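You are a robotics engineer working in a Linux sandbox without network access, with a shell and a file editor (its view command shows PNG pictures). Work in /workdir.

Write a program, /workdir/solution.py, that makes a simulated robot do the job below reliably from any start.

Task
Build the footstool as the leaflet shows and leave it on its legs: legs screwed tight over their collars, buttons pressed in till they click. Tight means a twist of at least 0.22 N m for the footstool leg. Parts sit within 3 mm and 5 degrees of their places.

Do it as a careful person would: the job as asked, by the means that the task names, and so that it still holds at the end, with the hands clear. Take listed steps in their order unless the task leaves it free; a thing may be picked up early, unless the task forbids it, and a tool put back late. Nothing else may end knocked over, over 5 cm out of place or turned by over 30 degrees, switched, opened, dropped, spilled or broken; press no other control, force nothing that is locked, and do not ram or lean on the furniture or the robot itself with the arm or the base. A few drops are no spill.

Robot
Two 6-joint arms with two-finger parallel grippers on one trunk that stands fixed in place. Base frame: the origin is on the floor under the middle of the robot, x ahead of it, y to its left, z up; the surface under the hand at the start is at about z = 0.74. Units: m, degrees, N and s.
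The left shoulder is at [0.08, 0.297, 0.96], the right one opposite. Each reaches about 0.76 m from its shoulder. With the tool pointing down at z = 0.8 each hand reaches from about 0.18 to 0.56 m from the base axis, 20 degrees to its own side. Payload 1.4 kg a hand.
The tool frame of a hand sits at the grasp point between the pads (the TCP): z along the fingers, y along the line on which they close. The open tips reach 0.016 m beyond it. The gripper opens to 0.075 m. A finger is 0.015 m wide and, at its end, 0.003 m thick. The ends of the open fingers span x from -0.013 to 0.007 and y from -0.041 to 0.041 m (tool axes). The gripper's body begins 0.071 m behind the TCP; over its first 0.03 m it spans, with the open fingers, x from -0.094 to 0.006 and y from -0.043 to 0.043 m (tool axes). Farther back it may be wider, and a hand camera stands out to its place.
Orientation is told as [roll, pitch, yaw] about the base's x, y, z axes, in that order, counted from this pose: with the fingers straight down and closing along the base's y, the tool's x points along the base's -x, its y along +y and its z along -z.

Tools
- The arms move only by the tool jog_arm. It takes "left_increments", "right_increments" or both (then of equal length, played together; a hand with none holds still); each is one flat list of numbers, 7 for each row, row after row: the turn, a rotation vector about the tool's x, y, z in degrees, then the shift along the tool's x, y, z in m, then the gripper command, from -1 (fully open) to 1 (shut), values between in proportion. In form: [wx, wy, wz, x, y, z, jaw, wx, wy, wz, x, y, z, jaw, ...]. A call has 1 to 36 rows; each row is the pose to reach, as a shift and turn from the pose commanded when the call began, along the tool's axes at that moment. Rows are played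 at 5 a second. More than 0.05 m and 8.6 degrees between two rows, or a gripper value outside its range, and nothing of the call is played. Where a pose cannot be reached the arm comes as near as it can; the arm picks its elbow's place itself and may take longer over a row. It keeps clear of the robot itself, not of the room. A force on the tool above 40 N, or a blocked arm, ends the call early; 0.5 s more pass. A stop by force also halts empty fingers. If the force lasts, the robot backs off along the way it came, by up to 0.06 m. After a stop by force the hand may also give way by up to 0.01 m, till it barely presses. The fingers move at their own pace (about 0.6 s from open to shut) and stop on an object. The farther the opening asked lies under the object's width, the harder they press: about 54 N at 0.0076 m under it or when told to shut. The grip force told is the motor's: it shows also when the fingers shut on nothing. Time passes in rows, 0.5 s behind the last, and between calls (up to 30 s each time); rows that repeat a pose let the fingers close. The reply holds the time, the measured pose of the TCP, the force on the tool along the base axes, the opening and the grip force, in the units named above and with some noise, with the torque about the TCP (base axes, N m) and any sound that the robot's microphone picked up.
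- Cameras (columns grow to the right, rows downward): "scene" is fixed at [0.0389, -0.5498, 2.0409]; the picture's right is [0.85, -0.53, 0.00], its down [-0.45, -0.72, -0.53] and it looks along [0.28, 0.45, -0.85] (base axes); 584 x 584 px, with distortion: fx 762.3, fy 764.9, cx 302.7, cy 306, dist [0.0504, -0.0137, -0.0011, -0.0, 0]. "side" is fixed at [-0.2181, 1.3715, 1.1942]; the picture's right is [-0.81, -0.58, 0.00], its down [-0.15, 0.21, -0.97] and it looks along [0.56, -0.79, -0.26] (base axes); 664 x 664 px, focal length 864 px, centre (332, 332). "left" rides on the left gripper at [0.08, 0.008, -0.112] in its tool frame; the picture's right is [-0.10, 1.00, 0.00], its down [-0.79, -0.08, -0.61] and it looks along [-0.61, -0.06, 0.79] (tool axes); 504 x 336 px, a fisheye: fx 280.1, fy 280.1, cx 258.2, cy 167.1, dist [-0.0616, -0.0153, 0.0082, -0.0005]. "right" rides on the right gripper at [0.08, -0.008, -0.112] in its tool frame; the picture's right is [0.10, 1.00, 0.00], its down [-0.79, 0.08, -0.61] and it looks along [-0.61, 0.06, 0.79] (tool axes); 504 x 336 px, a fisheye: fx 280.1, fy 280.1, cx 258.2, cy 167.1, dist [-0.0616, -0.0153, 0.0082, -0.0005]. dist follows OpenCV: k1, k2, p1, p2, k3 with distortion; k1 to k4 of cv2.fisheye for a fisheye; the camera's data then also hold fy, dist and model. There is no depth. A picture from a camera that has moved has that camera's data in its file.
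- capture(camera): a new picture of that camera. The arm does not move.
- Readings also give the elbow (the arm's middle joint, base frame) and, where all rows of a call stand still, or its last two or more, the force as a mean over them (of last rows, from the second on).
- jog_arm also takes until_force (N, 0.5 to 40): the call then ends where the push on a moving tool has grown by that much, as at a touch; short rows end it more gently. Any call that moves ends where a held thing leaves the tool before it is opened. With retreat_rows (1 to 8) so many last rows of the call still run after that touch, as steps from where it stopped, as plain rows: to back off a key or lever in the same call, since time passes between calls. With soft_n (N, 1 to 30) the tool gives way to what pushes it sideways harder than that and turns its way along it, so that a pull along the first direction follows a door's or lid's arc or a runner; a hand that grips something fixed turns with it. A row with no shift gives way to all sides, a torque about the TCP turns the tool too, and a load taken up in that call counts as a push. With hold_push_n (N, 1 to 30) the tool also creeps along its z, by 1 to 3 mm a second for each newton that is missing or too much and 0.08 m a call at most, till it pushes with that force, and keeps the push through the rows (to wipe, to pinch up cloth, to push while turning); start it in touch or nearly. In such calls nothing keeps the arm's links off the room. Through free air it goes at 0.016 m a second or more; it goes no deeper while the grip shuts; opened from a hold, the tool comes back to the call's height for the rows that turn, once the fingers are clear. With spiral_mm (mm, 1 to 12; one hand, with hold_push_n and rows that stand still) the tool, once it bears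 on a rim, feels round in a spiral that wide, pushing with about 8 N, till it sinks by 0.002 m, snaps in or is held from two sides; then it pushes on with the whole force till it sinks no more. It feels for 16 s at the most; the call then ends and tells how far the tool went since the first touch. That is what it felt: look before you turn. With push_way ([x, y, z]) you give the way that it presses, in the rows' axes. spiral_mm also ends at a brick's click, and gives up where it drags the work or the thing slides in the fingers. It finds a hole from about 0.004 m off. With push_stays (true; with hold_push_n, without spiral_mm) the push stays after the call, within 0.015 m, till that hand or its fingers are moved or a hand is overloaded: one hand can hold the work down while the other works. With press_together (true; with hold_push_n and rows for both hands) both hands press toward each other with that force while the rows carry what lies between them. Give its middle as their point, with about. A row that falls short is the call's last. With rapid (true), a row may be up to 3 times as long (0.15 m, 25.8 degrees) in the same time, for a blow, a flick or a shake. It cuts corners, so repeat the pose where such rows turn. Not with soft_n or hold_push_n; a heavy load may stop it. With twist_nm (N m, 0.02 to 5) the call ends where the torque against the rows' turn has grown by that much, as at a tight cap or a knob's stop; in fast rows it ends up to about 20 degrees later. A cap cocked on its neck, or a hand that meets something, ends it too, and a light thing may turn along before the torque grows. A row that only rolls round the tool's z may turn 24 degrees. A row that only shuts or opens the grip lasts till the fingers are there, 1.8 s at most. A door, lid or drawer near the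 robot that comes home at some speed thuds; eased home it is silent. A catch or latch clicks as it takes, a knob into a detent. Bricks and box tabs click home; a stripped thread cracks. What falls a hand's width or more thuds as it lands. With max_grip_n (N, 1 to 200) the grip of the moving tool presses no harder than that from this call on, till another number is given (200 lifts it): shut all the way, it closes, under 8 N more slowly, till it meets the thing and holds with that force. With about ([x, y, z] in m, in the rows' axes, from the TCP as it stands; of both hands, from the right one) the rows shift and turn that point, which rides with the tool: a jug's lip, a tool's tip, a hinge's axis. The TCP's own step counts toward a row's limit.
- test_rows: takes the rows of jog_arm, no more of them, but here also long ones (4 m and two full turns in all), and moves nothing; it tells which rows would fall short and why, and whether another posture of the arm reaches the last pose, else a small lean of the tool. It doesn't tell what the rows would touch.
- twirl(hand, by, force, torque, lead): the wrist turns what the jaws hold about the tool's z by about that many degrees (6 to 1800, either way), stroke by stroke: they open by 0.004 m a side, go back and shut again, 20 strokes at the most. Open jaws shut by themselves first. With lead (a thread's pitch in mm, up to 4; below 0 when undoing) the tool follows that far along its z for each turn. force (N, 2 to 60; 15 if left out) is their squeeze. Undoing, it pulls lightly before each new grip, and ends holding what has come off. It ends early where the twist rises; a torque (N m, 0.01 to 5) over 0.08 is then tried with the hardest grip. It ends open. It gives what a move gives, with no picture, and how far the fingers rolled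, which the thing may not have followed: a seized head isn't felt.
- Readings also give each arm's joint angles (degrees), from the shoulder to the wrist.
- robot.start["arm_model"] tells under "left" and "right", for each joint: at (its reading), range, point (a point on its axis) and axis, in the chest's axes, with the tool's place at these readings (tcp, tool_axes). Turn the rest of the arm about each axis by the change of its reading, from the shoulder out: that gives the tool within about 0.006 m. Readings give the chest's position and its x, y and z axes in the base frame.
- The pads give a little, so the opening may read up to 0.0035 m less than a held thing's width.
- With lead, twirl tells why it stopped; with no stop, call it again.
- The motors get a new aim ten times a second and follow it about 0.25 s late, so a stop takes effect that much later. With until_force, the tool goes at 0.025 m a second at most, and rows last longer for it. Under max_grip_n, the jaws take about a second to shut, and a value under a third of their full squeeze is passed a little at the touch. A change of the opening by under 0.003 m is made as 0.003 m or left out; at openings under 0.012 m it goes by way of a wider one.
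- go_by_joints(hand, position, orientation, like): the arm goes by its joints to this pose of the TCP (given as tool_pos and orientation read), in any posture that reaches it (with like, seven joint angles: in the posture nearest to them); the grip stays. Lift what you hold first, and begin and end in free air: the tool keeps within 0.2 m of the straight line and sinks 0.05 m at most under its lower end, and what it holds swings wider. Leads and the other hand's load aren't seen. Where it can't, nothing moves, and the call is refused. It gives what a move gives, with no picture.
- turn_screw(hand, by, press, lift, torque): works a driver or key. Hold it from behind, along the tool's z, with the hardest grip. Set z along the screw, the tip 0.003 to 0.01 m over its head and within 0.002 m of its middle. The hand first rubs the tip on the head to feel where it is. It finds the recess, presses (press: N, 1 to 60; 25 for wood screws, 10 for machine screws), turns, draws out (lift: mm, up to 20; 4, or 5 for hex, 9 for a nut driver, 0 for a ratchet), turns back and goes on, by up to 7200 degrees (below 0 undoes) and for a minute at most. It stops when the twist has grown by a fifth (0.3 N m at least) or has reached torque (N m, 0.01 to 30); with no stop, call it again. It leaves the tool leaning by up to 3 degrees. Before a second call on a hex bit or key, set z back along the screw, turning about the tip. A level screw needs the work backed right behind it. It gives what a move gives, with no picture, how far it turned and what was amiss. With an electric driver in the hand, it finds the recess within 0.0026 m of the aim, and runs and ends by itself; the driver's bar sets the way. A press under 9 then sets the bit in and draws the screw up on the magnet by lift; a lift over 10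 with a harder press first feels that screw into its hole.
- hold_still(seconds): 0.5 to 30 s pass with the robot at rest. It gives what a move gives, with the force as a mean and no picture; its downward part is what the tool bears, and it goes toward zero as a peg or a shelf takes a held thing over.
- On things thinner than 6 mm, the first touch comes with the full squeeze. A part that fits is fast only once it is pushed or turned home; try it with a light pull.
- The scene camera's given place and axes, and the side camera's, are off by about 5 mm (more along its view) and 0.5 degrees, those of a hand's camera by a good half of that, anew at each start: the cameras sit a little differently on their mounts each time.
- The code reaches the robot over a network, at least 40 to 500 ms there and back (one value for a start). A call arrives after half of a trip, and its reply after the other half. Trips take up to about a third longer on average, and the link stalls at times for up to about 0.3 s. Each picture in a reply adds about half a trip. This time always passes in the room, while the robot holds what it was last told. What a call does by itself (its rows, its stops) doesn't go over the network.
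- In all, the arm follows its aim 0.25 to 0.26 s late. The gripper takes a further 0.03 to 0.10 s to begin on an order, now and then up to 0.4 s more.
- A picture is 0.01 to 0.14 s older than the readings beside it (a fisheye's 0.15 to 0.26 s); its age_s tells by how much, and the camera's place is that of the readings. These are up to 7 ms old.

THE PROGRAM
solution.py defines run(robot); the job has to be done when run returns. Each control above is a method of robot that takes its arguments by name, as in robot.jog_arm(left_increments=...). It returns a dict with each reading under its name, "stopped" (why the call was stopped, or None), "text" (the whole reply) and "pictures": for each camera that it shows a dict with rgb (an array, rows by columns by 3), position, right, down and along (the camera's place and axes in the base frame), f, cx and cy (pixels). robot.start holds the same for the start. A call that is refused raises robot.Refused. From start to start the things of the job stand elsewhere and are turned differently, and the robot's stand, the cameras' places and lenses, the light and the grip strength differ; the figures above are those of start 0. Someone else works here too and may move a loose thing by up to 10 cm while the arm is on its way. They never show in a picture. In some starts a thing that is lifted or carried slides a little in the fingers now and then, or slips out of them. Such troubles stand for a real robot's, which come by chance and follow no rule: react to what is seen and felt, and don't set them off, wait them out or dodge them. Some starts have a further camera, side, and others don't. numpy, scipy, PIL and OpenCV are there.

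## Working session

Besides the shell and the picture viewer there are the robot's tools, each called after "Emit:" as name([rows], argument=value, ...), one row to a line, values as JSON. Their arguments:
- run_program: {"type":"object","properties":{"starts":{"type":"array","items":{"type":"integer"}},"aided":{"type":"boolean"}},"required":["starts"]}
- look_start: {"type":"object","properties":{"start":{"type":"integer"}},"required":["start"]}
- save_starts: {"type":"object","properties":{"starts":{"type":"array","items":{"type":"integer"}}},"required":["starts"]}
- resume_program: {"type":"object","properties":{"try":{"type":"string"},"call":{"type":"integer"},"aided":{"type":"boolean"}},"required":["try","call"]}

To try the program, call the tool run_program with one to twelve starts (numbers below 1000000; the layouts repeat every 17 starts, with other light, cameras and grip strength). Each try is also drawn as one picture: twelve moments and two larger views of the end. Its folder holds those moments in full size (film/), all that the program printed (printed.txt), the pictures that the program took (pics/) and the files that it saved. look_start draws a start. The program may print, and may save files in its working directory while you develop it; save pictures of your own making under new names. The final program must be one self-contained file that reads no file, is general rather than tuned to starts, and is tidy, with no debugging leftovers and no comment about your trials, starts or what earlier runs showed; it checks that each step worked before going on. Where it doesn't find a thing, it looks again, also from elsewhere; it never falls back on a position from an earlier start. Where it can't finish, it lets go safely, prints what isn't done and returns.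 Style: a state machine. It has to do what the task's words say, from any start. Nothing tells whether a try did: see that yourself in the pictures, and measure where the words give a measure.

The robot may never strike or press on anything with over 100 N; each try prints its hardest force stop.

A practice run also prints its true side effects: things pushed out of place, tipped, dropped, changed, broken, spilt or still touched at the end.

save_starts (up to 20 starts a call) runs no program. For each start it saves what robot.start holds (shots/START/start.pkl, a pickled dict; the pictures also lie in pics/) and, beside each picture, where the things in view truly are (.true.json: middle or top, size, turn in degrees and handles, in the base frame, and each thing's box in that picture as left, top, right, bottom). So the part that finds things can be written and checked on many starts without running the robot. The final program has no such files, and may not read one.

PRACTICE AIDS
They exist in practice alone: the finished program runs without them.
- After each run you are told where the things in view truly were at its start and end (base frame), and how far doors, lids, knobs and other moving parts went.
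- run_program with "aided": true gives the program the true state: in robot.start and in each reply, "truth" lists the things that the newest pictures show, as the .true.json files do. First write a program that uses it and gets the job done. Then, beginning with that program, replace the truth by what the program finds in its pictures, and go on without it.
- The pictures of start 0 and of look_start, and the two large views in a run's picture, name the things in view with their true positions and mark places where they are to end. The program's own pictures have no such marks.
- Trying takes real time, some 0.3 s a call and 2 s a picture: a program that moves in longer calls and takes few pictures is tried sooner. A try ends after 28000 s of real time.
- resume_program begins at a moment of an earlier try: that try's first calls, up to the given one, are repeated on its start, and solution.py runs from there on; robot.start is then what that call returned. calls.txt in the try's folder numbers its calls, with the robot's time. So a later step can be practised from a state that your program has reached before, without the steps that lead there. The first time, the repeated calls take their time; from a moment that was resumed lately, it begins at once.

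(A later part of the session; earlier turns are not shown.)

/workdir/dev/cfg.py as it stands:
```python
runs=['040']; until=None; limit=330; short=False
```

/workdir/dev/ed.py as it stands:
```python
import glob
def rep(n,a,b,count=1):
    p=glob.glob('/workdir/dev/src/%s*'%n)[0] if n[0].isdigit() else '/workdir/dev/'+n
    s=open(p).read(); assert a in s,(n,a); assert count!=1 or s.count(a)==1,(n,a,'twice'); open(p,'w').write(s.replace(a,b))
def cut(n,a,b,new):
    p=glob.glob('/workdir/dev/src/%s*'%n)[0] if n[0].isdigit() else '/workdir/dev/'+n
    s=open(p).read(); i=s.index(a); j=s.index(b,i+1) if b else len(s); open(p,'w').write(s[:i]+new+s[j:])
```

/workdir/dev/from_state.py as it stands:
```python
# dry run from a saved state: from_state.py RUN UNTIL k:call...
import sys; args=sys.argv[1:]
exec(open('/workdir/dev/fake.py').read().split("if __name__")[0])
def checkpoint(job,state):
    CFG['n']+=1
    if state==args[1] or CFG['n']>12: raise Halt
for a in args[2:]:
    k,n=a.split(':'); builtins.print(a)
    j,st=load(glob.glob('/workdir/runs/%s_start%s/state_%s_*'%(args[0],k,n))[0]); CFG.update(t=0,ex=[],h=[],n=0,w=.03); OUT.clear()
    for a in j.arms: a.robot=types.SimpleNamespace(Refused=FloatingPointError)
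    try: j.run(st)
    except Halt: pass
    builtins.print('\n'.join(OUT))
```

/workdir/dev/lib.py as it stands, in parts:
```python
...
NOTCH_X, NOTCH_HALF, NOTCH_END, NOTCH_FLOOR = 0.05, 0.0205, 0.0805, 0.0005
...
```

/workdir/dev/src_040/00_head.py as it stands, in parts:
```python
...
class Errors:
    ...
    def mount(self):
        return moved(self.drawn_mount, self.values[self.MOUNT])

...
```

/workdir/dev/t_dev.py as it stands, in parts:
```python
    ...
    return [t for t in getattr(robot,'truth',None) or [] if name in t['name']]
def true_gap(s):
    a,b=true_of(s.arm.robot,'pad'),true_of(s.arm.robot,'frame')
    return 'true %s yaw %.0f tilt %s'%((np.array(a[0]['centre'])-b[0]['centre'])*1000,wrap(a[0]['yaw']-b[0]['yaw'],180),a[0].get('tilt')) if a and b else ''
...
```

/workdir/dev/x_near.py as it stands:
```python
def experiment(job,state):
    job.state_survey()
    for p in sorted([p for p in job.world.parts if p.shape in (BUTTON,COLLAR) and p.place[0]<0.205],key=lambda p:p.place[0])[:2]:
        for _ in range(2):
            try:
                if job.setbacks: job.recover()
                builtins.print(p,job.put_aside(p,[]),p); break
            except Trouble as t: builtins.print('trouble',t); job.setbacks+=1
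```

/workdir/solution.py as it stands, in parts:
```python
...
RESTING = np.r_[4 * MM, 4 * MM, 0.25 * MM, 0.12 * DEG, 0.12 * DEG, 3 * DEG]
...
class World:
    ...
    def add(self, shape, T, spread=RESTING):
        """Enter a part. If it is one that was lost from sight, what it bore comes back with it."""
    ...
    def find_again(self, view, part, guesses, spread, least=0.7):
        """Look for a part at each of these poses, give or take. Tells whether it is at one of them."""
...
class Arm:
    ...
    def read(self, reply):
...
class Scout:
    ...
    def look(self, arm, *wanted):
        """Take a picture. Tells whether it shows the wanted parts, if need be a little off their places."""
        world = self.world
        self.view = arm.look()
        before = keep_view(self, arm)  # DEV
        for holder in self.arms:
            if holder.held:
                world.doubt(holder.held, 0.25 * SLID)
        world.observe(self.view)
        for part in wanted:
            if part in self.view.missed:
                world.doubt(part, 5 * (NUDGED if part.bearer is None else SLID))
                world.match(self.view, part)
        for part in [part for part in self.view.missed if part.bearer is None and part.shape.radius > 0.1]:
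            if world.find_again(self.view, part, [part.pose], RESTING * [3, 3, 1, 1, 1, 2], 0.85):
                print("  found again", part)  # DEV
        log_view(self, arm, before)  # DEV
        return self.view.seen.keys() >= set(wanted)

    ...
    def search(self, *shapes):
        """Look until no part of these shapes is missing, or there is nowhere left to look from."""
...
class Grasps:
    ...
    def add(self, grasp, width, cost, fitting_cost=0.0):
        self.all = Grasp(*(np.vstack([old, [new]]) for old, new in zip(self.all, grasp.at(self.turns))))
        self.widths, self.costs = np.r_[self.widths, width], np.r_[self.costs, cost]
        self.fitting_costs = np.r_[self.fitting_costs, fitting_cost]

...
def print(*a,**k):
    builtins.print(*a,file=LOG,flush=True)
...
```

```bash
cd /workdir/dev; for k in 86 87 90 92 93 94 97 98 99; do echo == $k; grep -nE "^(survey|clear_bench|collars|draw_near|legs|turn_over|slats|pad|buttons|recover): |^lost|Traceback" ../runs/040_start$k/log.txt | cut -c1-150; done; cat final.sh; cat > chk.py <<'E'
import ast,builtins,re,sys,collections
src=open('/workdir/solution.py').read(); t=ast.parse(src)
stored=set(dir(builtins)); loads=collections.Counter(); attrs=collections.Counter(); sattrs=set(); defs=set()
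for n in ast.walk(t):
    if isinstance(n,ast.Name):
        if isinstance(n.ctx,ast.Load): loads[n.id]+=1
        else: stored.add(n.id)
    elif isinstance(n,(ast.FunctionDef,ast.ClassDef)): stored.add(n.name); defs.add(n.name)
    elif isinstance(n,ast.arg): stored.add(n.arg)
    elif isinstance(n,ast.alias): stored.add((n.asname or n.name).split('.')[0])
    elif isinstance(n,ast.ExceptHandler) and n.name: stored.add(n.name)
    elif isinstance(n,ast.Attribute):
        if isinstance(n.ctx,ast.Load): attrs[n.attr]+=1
        else: sattrs.add(n.attr)
print('undefined',set(loads)-stored)
print('unused',{s for s in stored-set(dir(builtins)) if not loads[s] and not attrs[s]})
print('unused attrs',{s for s in sattrs if not attrs[s]})
import symtable
g=symtable.symtable(src,'s','exec'); G={s.get_name() for s in g.get_symbols() if s.is_assigned() or s.is_imported() or s.is_namespace()}|set(dir(builtins))
def walk(tb):
    for s in tb.get_symbols():
        if s.is_global() and s.get_name() not in G: print('unbound',tb.get_name(),s.get_name())
    for c in tb.get_children(): walk(c)
walk(g)
for f in ast.walk(t):
    if isinstance(f,ast.FunctionDef):
        L={n.id for n in ast.walk(f) if isinstance(n,ast.Name) and isinstance(n.ctx,ast.Load)}
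        S={n.id for n in ast.walk(f) if isinstance(n,ast.Name) and not isinstance(n.ctx,ast.Load)}|{a.arg for a in f.args.args}
        if S-L-{'_','self'}: print('unused local',f.name,S-L-{'_','self'})
print(len(src.split('\n')),'lines; longest',max(map(len,src.split('\n'))))
for i,l in enumerate(src.split('\n')):
    if re.search(r'print\(|open\(|DEV|import ',l): print(i+1,l.strip()[:150])
E
cp ../solution.py /tmp/test_solution.py; bash final.sh; python chk.py; grep -n "#" ../solution.py | grep -v -- "-----" | cut -c1-190; cp /tmp/test_solution.py ../solution.py
```

```text
== 86
736:lost sight of the button at [0.229, 0.686, 0.752]
737:buttons: the fingers missed the button at [0.229, 0.686, 0.752]
834:lost sight of the button at [0.338, 0.495, 0.753]
835:buttons: the button at [0.338, 0.495, 0.753] did not stay where it was put
853:buttons: as it sits in the hand, the button at [0.329, 0.514, 0.785] cannot be brought to [0.34 0.51 0.75]
855:recover: as it sits in the hand, the button at [0.329, 0.514, 0.785] cannot be brought to [0.33 0.51 0.75]
856:recover: as it sits in the hand, the button at [0.33, 0.514, 0.785] cannot be brought to [0.33 0.51 0.75]
857:lost sight of the button at [0.33, 0.517, 0.749]
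== 87
424:legs: the fingers missed the leg at [0.332, 0.196, 0.842]
== 90
== 92
394:legs: the fingers missed the leg at [0.324, 0.125, 0.842]
518:turn_over: the left arm was stopped: stopped in row 7 (left hand): the held thing left the tool; the commanded pose is now the measured one
520:lost sight of the stool at [0.499, 0.275, 0.909]
809:buttons: as it sits in the hand, the button at [0.316, 0.06, 0.786] cannot be brought to [0.45 0.17 0.95]
859:lost sight of the button at [0.331, 0.415, 0.753]
860:buttons: the fingers missed the button at [0.331, 0.415, 0.753]
867:lost sight of the button at [0.317, 0.417, 0.758]
868:buttons: the button at [0.317, 0.417, 0.758] is not where it should be
== 93
260:legs: the leg at [0.472, 0.034, 0.869] or its place is not seen as expected
431:legs: the fingers missed the leg at [0.317, 0.058, 0.842]
462:legs: the leg at [0.338, 0.256, 0.873] has slid far in the fingers
748:pad: the dowels of the pad at [0.447, 0.065, 0.942] do not go in
750:recover: as it sits in the hand, the pad at [0.446, 0.067, 0.946] cannot be brought to [0.52 0.47 0.77]
751:recover: as it sits in the hand, the pad at [0.446, 0.067, 0.946] cannot be brought to [0.52 0.47 0.77]
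752:lost sight of the pad at [0.448, 0.064, 0.94]
== 94
200:legs: the leg at [0.471, 0.107, 0.871] or its place is not seen as expected
308:legs: the fingers missed the leg at [0.316, 0.117, 0.842]
462:pad: the left arm was stopped: stopped in row 9 (left hand): the held thing left the tool; the commanded pose is now the measured one
464:lost sight of the pad at [0.33, 0.548, 0.949]
521:pad: the left arm was stopped: out of reach
905:buttons: the button at [0.345, 0.248, 0.976] does not go in
== 97
79:collars: the fingers missed the collar at [0.51, 0.016, 0.744]
124:collars: the fingers missed the collar at [0.51, 0.016, 0.744]
173:collars: the fingers missed the collar at [0.51, 0.016, 0.744]
697:buttons: the left arm was stopped: stopped in row 13 (left hand): the held thing left the tool; the commanded pose is now the measured one
699:lost sight of the button at [0.546, 0.118, 0.977]
== 98
== 99
209:lost sight of the button at [0.329, 0.406, 0.753]
210:clear_bench: the fingers missed the button at [0.329, 0.406, 0.753]
#!/bin/bash
cd /workdir/dev; cat src/*.py | grep -v '# DEV$' > ${1:-../solution.py}; python -m pyflakes ${1:-../solution.py}; wc -l ${1:-../solution.py}
3517 ../solution.py
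187:    # Near its straight end the elbow turns far for a little more reach.
372:        # Where a disc's side is only a few pixels wide, the disc looks thinner than it is.
422:# The frame's own z points up when the stool stands on its legs.
514:# In mm, for the left hand fully open; the right hand is its mirror image.
564:        self.palm = carry(self.pose @ inv(self.arm.errors.drawn_mount), 0.07 * Z)  # What is near it lies in shadow.
950:        if self.shape is BUTTON:  # It does not stand out against the pad.
1094:# The kinds of things, in the order in which a picture is searched for them, and how many there are at first.
1332:# After a fall a part may also lie on another or lean against it.
1482:            if shape in self.world.unsafe:  # It may have fallen on something.
1748:        if np.abs(self.sag).max() > 1.3 * DEG and norm(self.burden) < 1:  # No joint trails a known aim that far.
1766:# Balls that fill the robot's parts, in mm: x, y, z, radius. A finger's y counts from its inner face.
1833:        # The robot keeps off its platform going by the arm's readings, so to the arm that seems to lie elsewhere too.
1842:        # The pad is carried nearly level, or its weight turns it in the fingers.
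1950:# Hand poses from which the whole table is seen: x, y, z, roll, pitch, yaw.
2197:        if self.shape is PAD and aim == "fitted":  # It may sag in the fingers, which the wrist has to make up for.
2483:                if part.shape is BUTTON and lean(before) > 20 * DEG:  # It may lie another way up.
2543:        if part.shape.taper:  # The fingers close in as it slides along its axis.
2672:                with suppress(Trouble):  # A hand that bears hard on something may count as blocked.
3124:        opening = OPEN / 2 * (part.shape.radius < 0.03)  # Shut fingers would hide a small part.
python3.13: No module named pyflakes
Traceback (most recent call last):
  File "/workdir/dev/chk.py", line 2, in <module>
    src=open('/workdir/solution.py').read(); t=ast.parse(src)
                                               ~~~~~~~~~^^^^^
IndentationError: expected an indented block after 'if' statement on line 2030
```

```bash
cd /workdir/dev; python - <<'E'
from ed import *
rep('55','''            if world.find_again(self.view, part, [part.pose], RESTING * [3, 3, 1, 1, 1, 2], 0.85):
                print("  found again", part)  # DEV
''','''            world.find_again(self.view, part, [part.pose], RESTING * [3, 3, 1, 1, 1, 2], 0.85)
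''')
E
sed -i 's/ python -m pyflakes ${1:-..\/solution.py};//' final.sh; bash final.sh; python chk.py; grep -h '# DEV$' src/*.py | grep -v '^ *print(' | cut -c1-150; sed -n 68,80p ../runs/040_start97/log.txt | cut -c1-150;  sed -n 113,124p ../runs/040_start97/log.txt | cut -c1-150; sed -n 163,190p ../runs/040_start97/log.txt | cut -c1-150; grep -n "find collar" ../runs/040_start97/log.txt
```

```text
3517 ../solution.py
undefined set()
unused {'state_slats', 'HANG', 'NOTCH_END', 'PLAY', '__repr__', 'FLEX', 'state_pad', '_', 'state_collars', 'state_turn_over', 'state_legs', 'state_survey', 'state_clear_bench', 'SIZE', 'wrap', 'state_buttons', 'state_draw_near'}
unused attrs set()
3518 lines; longest 136
7 import os
8 from collections import Counter
9 from contextlib import suppress
10 from itertools import islice
11 from typing import NamedTuple
16 import cv2
17 import numpy as np
18 from scipy.sparse.csgraph import dijkstra
19 from scipy.spatial.distance import cdist
20 from scipy.spatial.transform import Rotation
2087 print("lost sight of the", part)
3258 print(f"{state}: {trouble}")
3275 print("Not done:", ", ".join(LEAFLET[name] for name in STATES[STATES.index(state):] if name in LEAFLET))
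3277 print(f"Not done: {silent} of the buttons did not click.")
3279 print("The footstool is built.")
3308 print(f"recover: {trouble}")
        view.paired = len(pairs)  # DEV
        view.traces = {}  # DEV
        view.traces[part] = trace  # DEV
        trace.ok = False  # DEV
                trace.ok = True  # DEV
        before = keep_view(self, arm)  # DEV
        log_view(self, arm, before)  # DEV
        before = leg.bearer.pose  # DEV
        m1 = arm.miss(self.hand(self.first)) / MM  # DEV
        self.moves = moves  # DEV
        self.detail = [total]  # DEV
            self.detail.append(total)  # DEV
            self.detail.append(total)  # DEV
            self.is_down(0)  # DEV
            self.is_down(0)  # DEV
        self.is_down(0)  # DEV
            checkpoint(self, state)  # DEV
                isinstance(trouble, Trouble) or print(traceback.format_exc())  # DEV
 see 121 l [0.96 1.18 0.15] pad:1.00/27 sla:0.88/0
put down [ 0.52  4.52  2.5   0.22 -0.43  0.29] [-0.6 -0.4  1.4]
 see 129 l [-0.44 -0.29 -0.26] sla:0.97/46 pad:1.00/55
released [-1.24 -1.02 -0.17  0.02 -0.01  0.16] 
=== clear_bench call 130 t 275 cpu 19
=== collars call 131 t 276 cpu 19
fetch collar at [0.507, 0.017, 0.744] left cost 1.3 pitch 28 False
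 see 134 l [0.54 0.66 0.02] 
  nudge [ -1.28   0.67 -16.97]
grasp miss [-0.84  1.06 -0.69]
grip 0.05 28.7
collars: the fingers missed the collar at [0.51, 0.016, 0.744]
=== collars call 138 t 291 cpu 20
 see 195 l [-0.02  0.16 -0.13] 
released [ 0.83 -0.2   0.45 -0.16  0.04 -0.  ] 
=== collars call 196 t 412 cpu 22
fetch collar at [0.51, 0.016, 0.744] left cost 1.8 pitch 28 False
 see 199 l [-0.49 -0.77 -0.31] 
  nudge [ -3.12  -0.13 -18.22]
  nudge [ -1.1   -1.64 -17.52]
  nudge [  1.21  -2.47 -16.  ]
  nudge [  0.43   0.52 -15.8 ]
grasp miss [-12.92   3.45  -6.58]
grip 0.0146 28.4
collars: the fingers missed the collar at [0.51, 0.016, 0.744]
  feel [1.29 0.62 0.55] [1.4 1.2 1.1] 
lowered [ 1.55  0.87  1.6   0.5  -0.35  0.07] [-0.2  0.8  1.7] 
 see 270 r [-0.26  0.25 -0.03] !sla:0.52/-1
released [ 0.26 -0.24 -0.22 -0.05 -0.11 -0.  ] 
=== collars call 271 t 553 cpu 25
fetch collar at [0.51, 0.016, 0.744] left cost 2.2 pitch 28 False
 see 275 l [-0.1  -0.11 -0.08] 
  nudge [  0.87   0.62 -15.71]
grasp miss [-13.32   4.26  -5.64]
grip 0.0 0.6
collars: the fingers missed the collar at [0.51, 0.016, 0.744]
=== collars call 285 t 586 cpu 26
fetch collar at [0.51, 0.016, 0.744] left cost 3.1 pitch 10 False
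 see 291 l [-0.46  0.23  0.02] 
  nudge [ -3.16  -0.35 -18.78]
  nudge [  0.19   0.24 -17.13]
grasp miss [0.18 1.3  1.03]
grip 0.0401 25.8
lifted [ 2.57 -2.75 34.42  0.17  0.27  0.03] [-1.9  2.2 -1.9] 0.0401 0.0401
 see 301 l [0.6  0.51 0.69] col:1.00/1
seen [ 4.06 -4.24 39.11  0.26 -0.49  0.09]
 see 305 l [-0.34 -0.68 -0.5 ] col:1.00/1
 see 308 l [-0.13  0.03 -0.08] col:1.00/0
in hand [  1.36   0.08 -13.36] lean 0.2 [-1.5   1.14 21.16] 
  nudge [ 1.51 -1.13  1.84]
  nudge [ 1.11 -0.87  2.23]
  nudge [ 0.36 -0.5   2.42]
  nudge [ 0.52 -0.39  2.55]
18:  find collar tilt 0 [266.46 -74.15 743.97] match 0.96
19:  find collar tilt 0 [ 511.45 -239.87  743.99] match 0.96
20:  find collar tilt 0 [605.42 -76.25 744.02] match 0.96
21:  find collar tilt 0 [506.8   17.82 744.01] match 0.93
```

```bash
cd /workdir/dev; grep -nE "\b(HANG|NOTCH_END|PLAY|FLEX|SIZE|wrap)\b" src/*.py t_dev.py fake.py jobs.py | cut -c1-190; cat src/75_pad.py; sed -n 1,32p src/00_head.py; grep -n "class Errors" -A48 src/00_head.py
```

```text
src/00_head.py:81:def wrap(angle, period=2 * np.pi):
src/00_head.py:208:    ZERO, FLEX, PLAY, HANG = slice(0, 6), slice(6, 12), slice(12, 18), slice(18, 24)
src/00_head.py:210:    SIZE = 42
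src/05_parts.py:164:NOTCH_X, NOTCH_HALF, NOTCH_END, NOTCH_FLOOR = 0.05, 0.0205, 0.0805, 0.0005
t_dev.py:61:    return 'true %s yaw %.0f tilt %s'%((np.array(a[0]['centre'])-b[0]['centre'])*1000,wrap(a[0]['yaw']-b[0]['yaw'],180),a[0].get('tilt')) if a and b else ''


# ---------------------------------------------------------------- fitting the pad

def is_seated(pad, stool):
    """Whether the pad lies flat on the frame, as it does only with all its dowels in their holes."""
    off = pad.place - (stool.pose @ SEATS[PAD][0])[:3, 3]
    return off[2] < 2.5 * MM and norm(off) < 0.015 and lean(pad.pose) < 2.5 * DEG


class Padding:
    """Sets the held pad's dowels into the frame's holes, the one farthest from the hand first."""

    def __init__(self, handler, arm, stool):
        self.handler, self.world, self.arm, self.pad, self.stool = handler, handler.world, arm, arm.held, stool
        lifted = handler.best_turn(arm, shifted(stool.pose @ SEATS[PAD][0], 0.024 * Z))
        self.seat = inv(stool.pose) @ shifted(lifted, -0.024 * Z)
        tips = DOWELS + PAD.foot
        self.onlooker, self.dowel = None, tips[(tips @ arm.move.grasp.back).argmin()]
        self.tilt = min(np.array([2.3, 4.5, 7, 9.5]) * DEG, key=lambda tilt: stiff(arm, self.over_seat(0.045, tilt)) + 60 * tilt)
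        print("tilt", self.tilt / DEG, gap(inv(arm.move.grasp.shut), self.pad.local) / U6)  # DEV

    @property
    def back(self):
        return self.arm.move.grasp.at(self.stool.pose @ self.seat).back

    def over_seat(self, height, tilt=None):
        """The hand's pose with the pad's far dowel this high over its seat, and the near side raised by a tilt."""
        T = shifted(self.stool.pose @ self.seat, height * Z)
        tip = carry(T, self.dowel)
        return pose(tip, rot((tilt or self.tilt) * cross(self.back, Z))) @ shifted(T, -tip) @ inv(self.pad.local)

    def is_down(self, within):
        off = gap(self.stool.pose @ self.seat, self.pad.pose)
        print("pad", off / U6, self.arm.force, true_gap(self))  # DEV
        return off[2] < within and norm(off[:2]) < 4 * MM or is_seated(self.pad, self.stool)

    def watch(self):
        """The hand that holds the pad sees it only edge on; the other hand's camera has the last word."""
        if self.arm.held:
            self.handler.check_hold(self.arm, self.stool)
            self.is_down(0)  # DEV
            self.world.doubt(self.pad, SLID * [3, 0.5, 3, 0.2, 1.5, 0.2])
        return self.onlooker and self.handler.look(self.onlooker, self.pad, self.stool)

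    def hover(self):
        arm = self.arm
        for height in (0.022, 0.016):
            self.watch()
            self.is_down(0)  # DEV
            arm.settle(self.over_seat(height), MM, carry(self.pad.local, self.dowel), partly=True)

    def rub(self, width):
        """Bear on the far dowel and zigzag across its hole; once it is in, the pad turns about it."""
        arm, start, weight = self.arm, self.over_seat(2 * MM), GRASPS[PAD].weight
        arm.glide(start, 0.003, burden=0.75 * weight, free=False, partly=True)
        self.handler.rub(arm, start, unit(start[:3, 2] * [1, 1, 0]), width, lambda: self.is_down(7.5 * MM))
        arm.glide(self.over_seat(0.0, 0.5 * DEG), 0.003, burden=0.3 * weight, free=False, partly=True)
        self.world.doubt(self.stool, 2 * NUDGED)
        self.world.doubt(self.pad, 0.5 * SLID)

    def let_go(self):
        """Open the hand so that its lower finger stays where it is, and draw that out from under the pad."""
        arm, pad = self.arm, self.pad
        arm.held = None
        self.world.put(pad, None, self.stool.pose @ self.seat, 6 * SEATED)
        arm.glide(shifted(arm.pose, 6 * MM * Z), 0.003, jaw=arm.opening + 0.012, burden=np.zeros(3), free=False, partly=True)
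        arm.glide(shifted(arm.pose, 0.034 * self.back), 0.004, free=False, partly=True)
        arm.settle(shifted(pad.pose @ arm.move.grasp.entry, -2 * MM * Z), 8 * MM, partly=True)
        self.handler.rise(arm, 0.04)
        self.world.doubt(self.stool, 2 * NUDGED)
        if not (self.watch() and is_seated(pad, self.stool)):
            self.handler.inspect(pad, 0.15)
        self.is_down(0)  # DEV

    def run(self):
        arm = self.arm
        self.handler.travel(arm, self.over_seat(0.045))
        with suppress(Trouble):
            other, T = self.handler.vantage(self.stool.place + 0.03 * Z, 0.2, slant=50 * DEG)
            self.handler.travel(other, T, OPEN)
            self.onlooker = other
        for width in (4 * MM, 6 * MM, 5 * MM, 8 * MM):
            self.hover()
            self.rub(width)
            self.watch()
            if self.is_down(5.5 * MM):
                self.let_go()
                break
            arm.glide(self.over_seat(0.02), 0.004, burden=GRASPS[PAD].weight, partly=True)
        if arm.held or not is_seated(self.pad, self.stool):
            raise Trouble(f"the dowels of the {self.pad} do not go in")
"""Builds the buttoned footstool: collars, legs, turn over, slats, pad, buttons.

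Poses are 4 x 4 matrices in the base frame. A hand's frame sits at the grasp point
and equals the base's axes when the fingers point down: x away from its camera,
y along the line on which the fingers close, z toward the wrist.
"""
import os
from collections import Counter
from contextlib import suppress
from itertools import islice
from typing import NamedTuple

os.environ.setdefault("OMP_NUM_THREADS", "1")
os.environ.setdefault("OPENBLAS_NUM_THREADS", "1")

import cv2
import numpy as np
from scipy.sparse.csgraph import dijkstra
from scipy.spatial.distance import cdist
from scipy.spatial.transform import Rotation

cv2.setNumThreads(1)

DEG = np.pi / 180
MM = 1e-3
TABLE = 0.74
OPEN = 0.075
X, Y, Z = np.eye(3)


class Trouble(Exception):
    """A step did not work out; the job looks again and goes on from what it sees."""
205:class Errors:
206-    """How an arm and its camera differ from their readings: values found from pictures."""
207-
208-    ZERO, FLEX, PLAY, HANG = slice(0, 6), slice(6, 12), slice(12, 18), slice(18, 24)
209-    STRAY, STAND, MOUNT = slice(24, 30), slice(30, 36), slice(36, 42)
210-    SIZE = 42
211-    USUAL = np.r_[np.zeros(6), 0, 0.05, 0, 0.5, 0.78, 0, -0.12, -0.06, -0.04, -0.03, -0.05, -0.09,
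212-                  0, 0, 0, 0.12, 0.27, 0, np.zeros(6), 0, 0, 0, 0, -0.8, 0, np.zeros(6)] * DEG
213-    SPREAD = np.r_[np.r_[0.5, 0.6, 1.1, 3.2, 2.2, 2.5, 0.001, 0.05, 0.1, 0.25, 0.2, 0.001, [0.05] * 6,
214-                         0.001, 0.04, 0.001, 0.1, 0.12, 0.001,
215-                         0.06, 0.06, 0.06, 0.1, 0.12, 0.15] * DEG,
216-                   [30 * MM] * 3, np.r_[0.25, 0.45, 0.1] * DEG,
217-                   [2.5 * MM] * 3, [0.3 * DEG] * 3]
218-
219-    def __init__(self, side, mount):
220-        self.side = side
221-        self.drawn_mount = mount
222-        self.values, self.spread = self.USUAL.copy(), self.SPREAD.copy()
223-        self.last_seen = np.zeros(6)
224-
225-    def correct(self, step):
226-        self.values = self.values + step
227-
228-    def joint_effects(self, q, slack, load):
229-        torque = weight_torques(self.side, q) + load
230-        return np.hstack([np.eye(6), np.diag(torque), np.diag(slack),
231-                          np.diag(np.tanh(torque / 0.15)), np.eye(6)])
232-
233-    def stand(self):
234-        root = pose(ROOT[self.side])
235-        return moved(root, self.values[self.STAND]) @ inv(root)
236-
237-    def mount(self):
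238-        return moved(self.drawn_mount, self.values[self.MOUNT])
239-
240-    def joints(self, q, slack, load=0.0):
241-        return q + self.joint_effects(q, slack, load) @ self.values[:30]
242-
243-    def readings(self, posture, slack, load):
244-        q = posture - self.values[self.ZERO]
245-        return q + posture - self.joints(q, slack, load)
246-
247-    def hand(self, q, slack, load=0.0):
248-        return self.stand() @ forward(self.side, self.joints(q, slack, load))
249-
250-    def camera(self, q, slack, load=0.0):
251-        """The camera's pose, and the twist that each value gives it."""
252-        hand = self.hand(q, slack, load)
253-        camera = hand @ self.mount()
```

```bash
cd /workdir/dev; sed -n 78,86p src/00_head.py; python - <<'E'
from ed import *
import re
s=open('src/00_head.py').read()
m=re.search(r'def wrap\(.*?\n\n\n',s,re.S); open('src/00_head.py','w').write(s.replace(m[0],''))
t=open('t_dev.py').read(); open('t_dev.py','w').write(t.replace('def true_gap',m[0].rstrip()+'\ndef true_gap'))
rep('00','''    """How an arm and its camera differ from their readings: values found from pictures."""

    ZERO, FLEX, PLAY, HANG = slice(0, 6), slice(6, 12), slice(12, 18), slice(18, 24)
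    STRAY, STAND, MOUNT = slice(24, 30), slice(30, 36), slice(36, 42)
    SIZE = 42
''','''    """How an arm and its camera differ from their readings, as found from pictures. Six values each stand for
    the joints' zeros, their flex, their play, their hang and their stray, for the arm's stand and the camera's mount."""

    ZERO, STRAY, STAND, MOUNT = slice(0, 6), slice(24, 30), slice(30, 36), slice(36, 42)
''')
rep('05',"NOTCH_X, NOTCH_HALF, NOTCH_END, NOTCH_FLOOR = 0.05, 0.0205, 0.0805, 0.0005","NOTCH_X, NOTCH_HALF, NOTCH_FLOOR = 0.05, 0.0205, 0.0005")
E
echo "runs=['040']; until=None; limit=270; short=False" > cfg.py; bash build.sh t_dev.py x_near.py; grep -nE "FLEX|PLAY|HANG|SIZE|cfg|limit" fake.py | cut -c1-160; (nohup timeout 330 python fake.py 15 > /tmp/f15.txt 2>&1 &)
```

```text
    return a[..., [1, 2, 0]] * b[..., [2, 0, 1]] - a[..., [2, 0, 1]] * b[..., [1, 2, 0]]


def wrap(angle, period=2 * np.pi):
    return (angle + period / 2) % period - period / 2


def pose(p=(0, 0, 0), R=np.eye(3)):
    T = np.zeros(np.broadcast_shapes(np.shape(p)[:-1], np.shape(R)[:-2]) + (4, 4))
```

Emit:
run_program(starts=[96])

```text
start 96: the program ran to its end; ended at 210 s after 107 calls; force stops 0; side effects: none; picture: runs/042_start96/film.png
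truly, at the start (base frame, m): footstool frame middle [0.351, 0.227, 0.762], turned -96.0 degrees; leg collar middle [0.534, 0.045, 0.744], turned -102.0 degrees; leg collar middle [0.257, -0.27, 0.744], turned 179.0 degrees; leg collar middle [0.434, -0.122, 0.744], turned -115.0 degrees; leg collar middle [0.355, -0.273, 0.744], turned 24.0 degrees; footstool slat middle [0.177, 0.32, 0.746], turned 3.0 degrees; footstool slat middle [0.183, 0.094, 0.746], turned 6.0 degrees; footstool pad middle [0.325, 0.6, 0.767], turned 69.0 degrees; footstool leg middle [0.435, -0.002, 0.805], turned -115.0 degrees; footstool leg middle [0.606, 0.018, 0.805], turned 89.0 degrees; footstool leg middle [0.56, -0.085, 0.805], turned 47.0 degrees; footstool leg middle [0.507, -0.178, 0.805], turned -111.0 degrees; footstool button middle [0.361, -0.163, 0.751], turned 69.0 degrees; footstool button middle [0.445, -0.121, 0.759], turned 138.0 degrees; footstool button middle [0.172, -0.143, 0.751], turned 5.0 degrees; footstool button middle [0.175, -0.071, 0.751], turned 122.0 degrees
truly, at the end (base frame, m): footstool frame middle [0.351, 0.227, 0.762], turned -96.0 degrees; leg collar middle [0.534, 0.045, 0.744], turned -102.0 degrees; leg collar middle [0.257, -0.27, 0.744], turned 179.0 degrees; leg collar middle [0.434, -0.122, 0.744], turned -115.0 degrees; leg collar middle [0.355, -0.273, 0.744], turned 24.0 degrees; footstool slat middle [0.177, 0.32, 0.746], turned 3.0 degrees; footstool slat middle [0.183, 0.094, 0.746], turned 6.0 degrees; footstool pad middle [0.325, 0.6, 0.767], turned 69.0 degrees; footstool leg middle [0.435, -0.002, 0.805], turned -115.0 degrees; footstool leg middle [0.606, 0.018, 0.805], turned 89.0 degrees; footstool leg middle [0.56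, -0.085, 0.805], turned 47.0 degrees; footstool leg middle [0.507, -0.178, 0.805], turned -111.0 degrees; footstool button middle [0.361, -0.163, 0.751], turned 69.0 degrees; footstool button middle [0.445, -0.121, 0.759], turned 138.0 degrees; footstool button middle [0.505, -0.298, 0.748], turned 26.0 degrees; footstool button middle [0.431, -0.311, 0.748], turned 123.0 degrees
button at [0.502, -0.296, 0.754] True button at [0.502, -0.296, 0.754]
button at [0.428, -0.31, 0.754] True button at [0.428, -0.31, 0.754]
ended None t 208.9 real 289 cpu 12
```

```bash
cd /workdir/dev; pkill -f fake.py; tail -3 /tmp/f15.txt | cut -c1-200; grep -E "^===" /tmp/dry15.txt | tail -1; grep -cE "Traceback" /tmp/dry15.txt; grep -E "^(survey|clear_bench|collars|draw_near|legs|turn_over|slats|pad|buttons|recover): " /tmp/dry15.txt | head; rm -rf src_043; cp -r src src_043; bash final.sh; python chk.py | head -6; cd ..; python -c "import solution; print('ok')"; grep -cE "DEV|traceback|pickle|checkpoint" solution.py
```

```text
0
3512 ../solution.py
undefined set()
unused {'state_clear_bench', 'state_buttons', 'state_draw_near', 'state_legs', 'state_survey', '__repr__', 'state_pad', 'state_turn_over', '_', 'state_slats', 'state_collars'}
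unused attrs set()
3513 lines; longest 136
7 import os
8 from collections import Counter
ok
0
```

```bash
cd /workdir/dev; cat src/*.py | cmp - lib.py; (timeout 40 python -u from_state.py 040 turn_over 95:406 2>&1 | tail -8 | cut -c1-200) ; sed -n '/^    def run(self):/,/^    def stroke/p' ../solution.py | head -16; grep -n "0.07, 0.05)" -A3 ../solution.py; wc -l ../solution.py
```

```text
fetch leg at [0.525, -0.194, 0.805] right cost 2.3 pitch 35 False
screw left -10.0 85.0 -125.00000000000001
fetch leg at [0.734, -0.163, 0.805] right cost 3.7 pitch 60 [0.32 0.05 0.8 ]
fetch leg at [0.32, 0.045, 0.805] left cost 0.2 pitch 10 False
screw left -18.0 115.0 -85.0
fetch leg at [0.711, -0.23, 0.805] right cost 2.9 pitch 52 [0.32 0.05 0.8 ]
fetch leg at [0.32, 0.045, 0.805] left cost 0.2 pitch 10 False
screw left -18.0 70.0 -130.0
    def run(self):
        arm, leg, middle = self.arm, self.leg, (self.first + self.last) / 2
        above = Space(self.world, arm, alone=True).way_off(self.hand(middle), 0.045, self.OPENING)
        self.handler.travel(arm, above, self.OPENING)
        self.watch()
        arm.glide(self.hand(middle))
        start = leg.place
        while not leg.fast and norm(leg.place - start) < 0.012:
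            if leg.turned > 2.2 * self.FREE_TURN:
                raise Trouble(f"the {leg} turns without getting tight")
            if self.stroke():
                self.tighten(middle + 10 * DEG)
        self.handler.rise(arm, 0.045)

    def stroke(self):
    def run(self):
2271:    Grasps(LEG, ALL_ROUND, 0.047, 30, 0.07, 0.05).nip(0.032, 0.003, PITCHES[3:], False)
2272-    .nip(0.032, 0.003, [20], False, fitting_cost=3).nip(0.032, 0.003, PITCHES[:2], False, fitting_cost=np.inf)
2273-    .nip(0.0275, 0.045, (0, -20, -40, -52, -60, -68, -75, -82), False, cost=0.3, fitting_cost=np.inf)
2274-    .nip(0.032, 0.003, (-125, -105, -87, -68, 55, 70, 87, 105, 125), False, cost=0.3, fitting_cost=np.inf),
3512 ../solution.py
```

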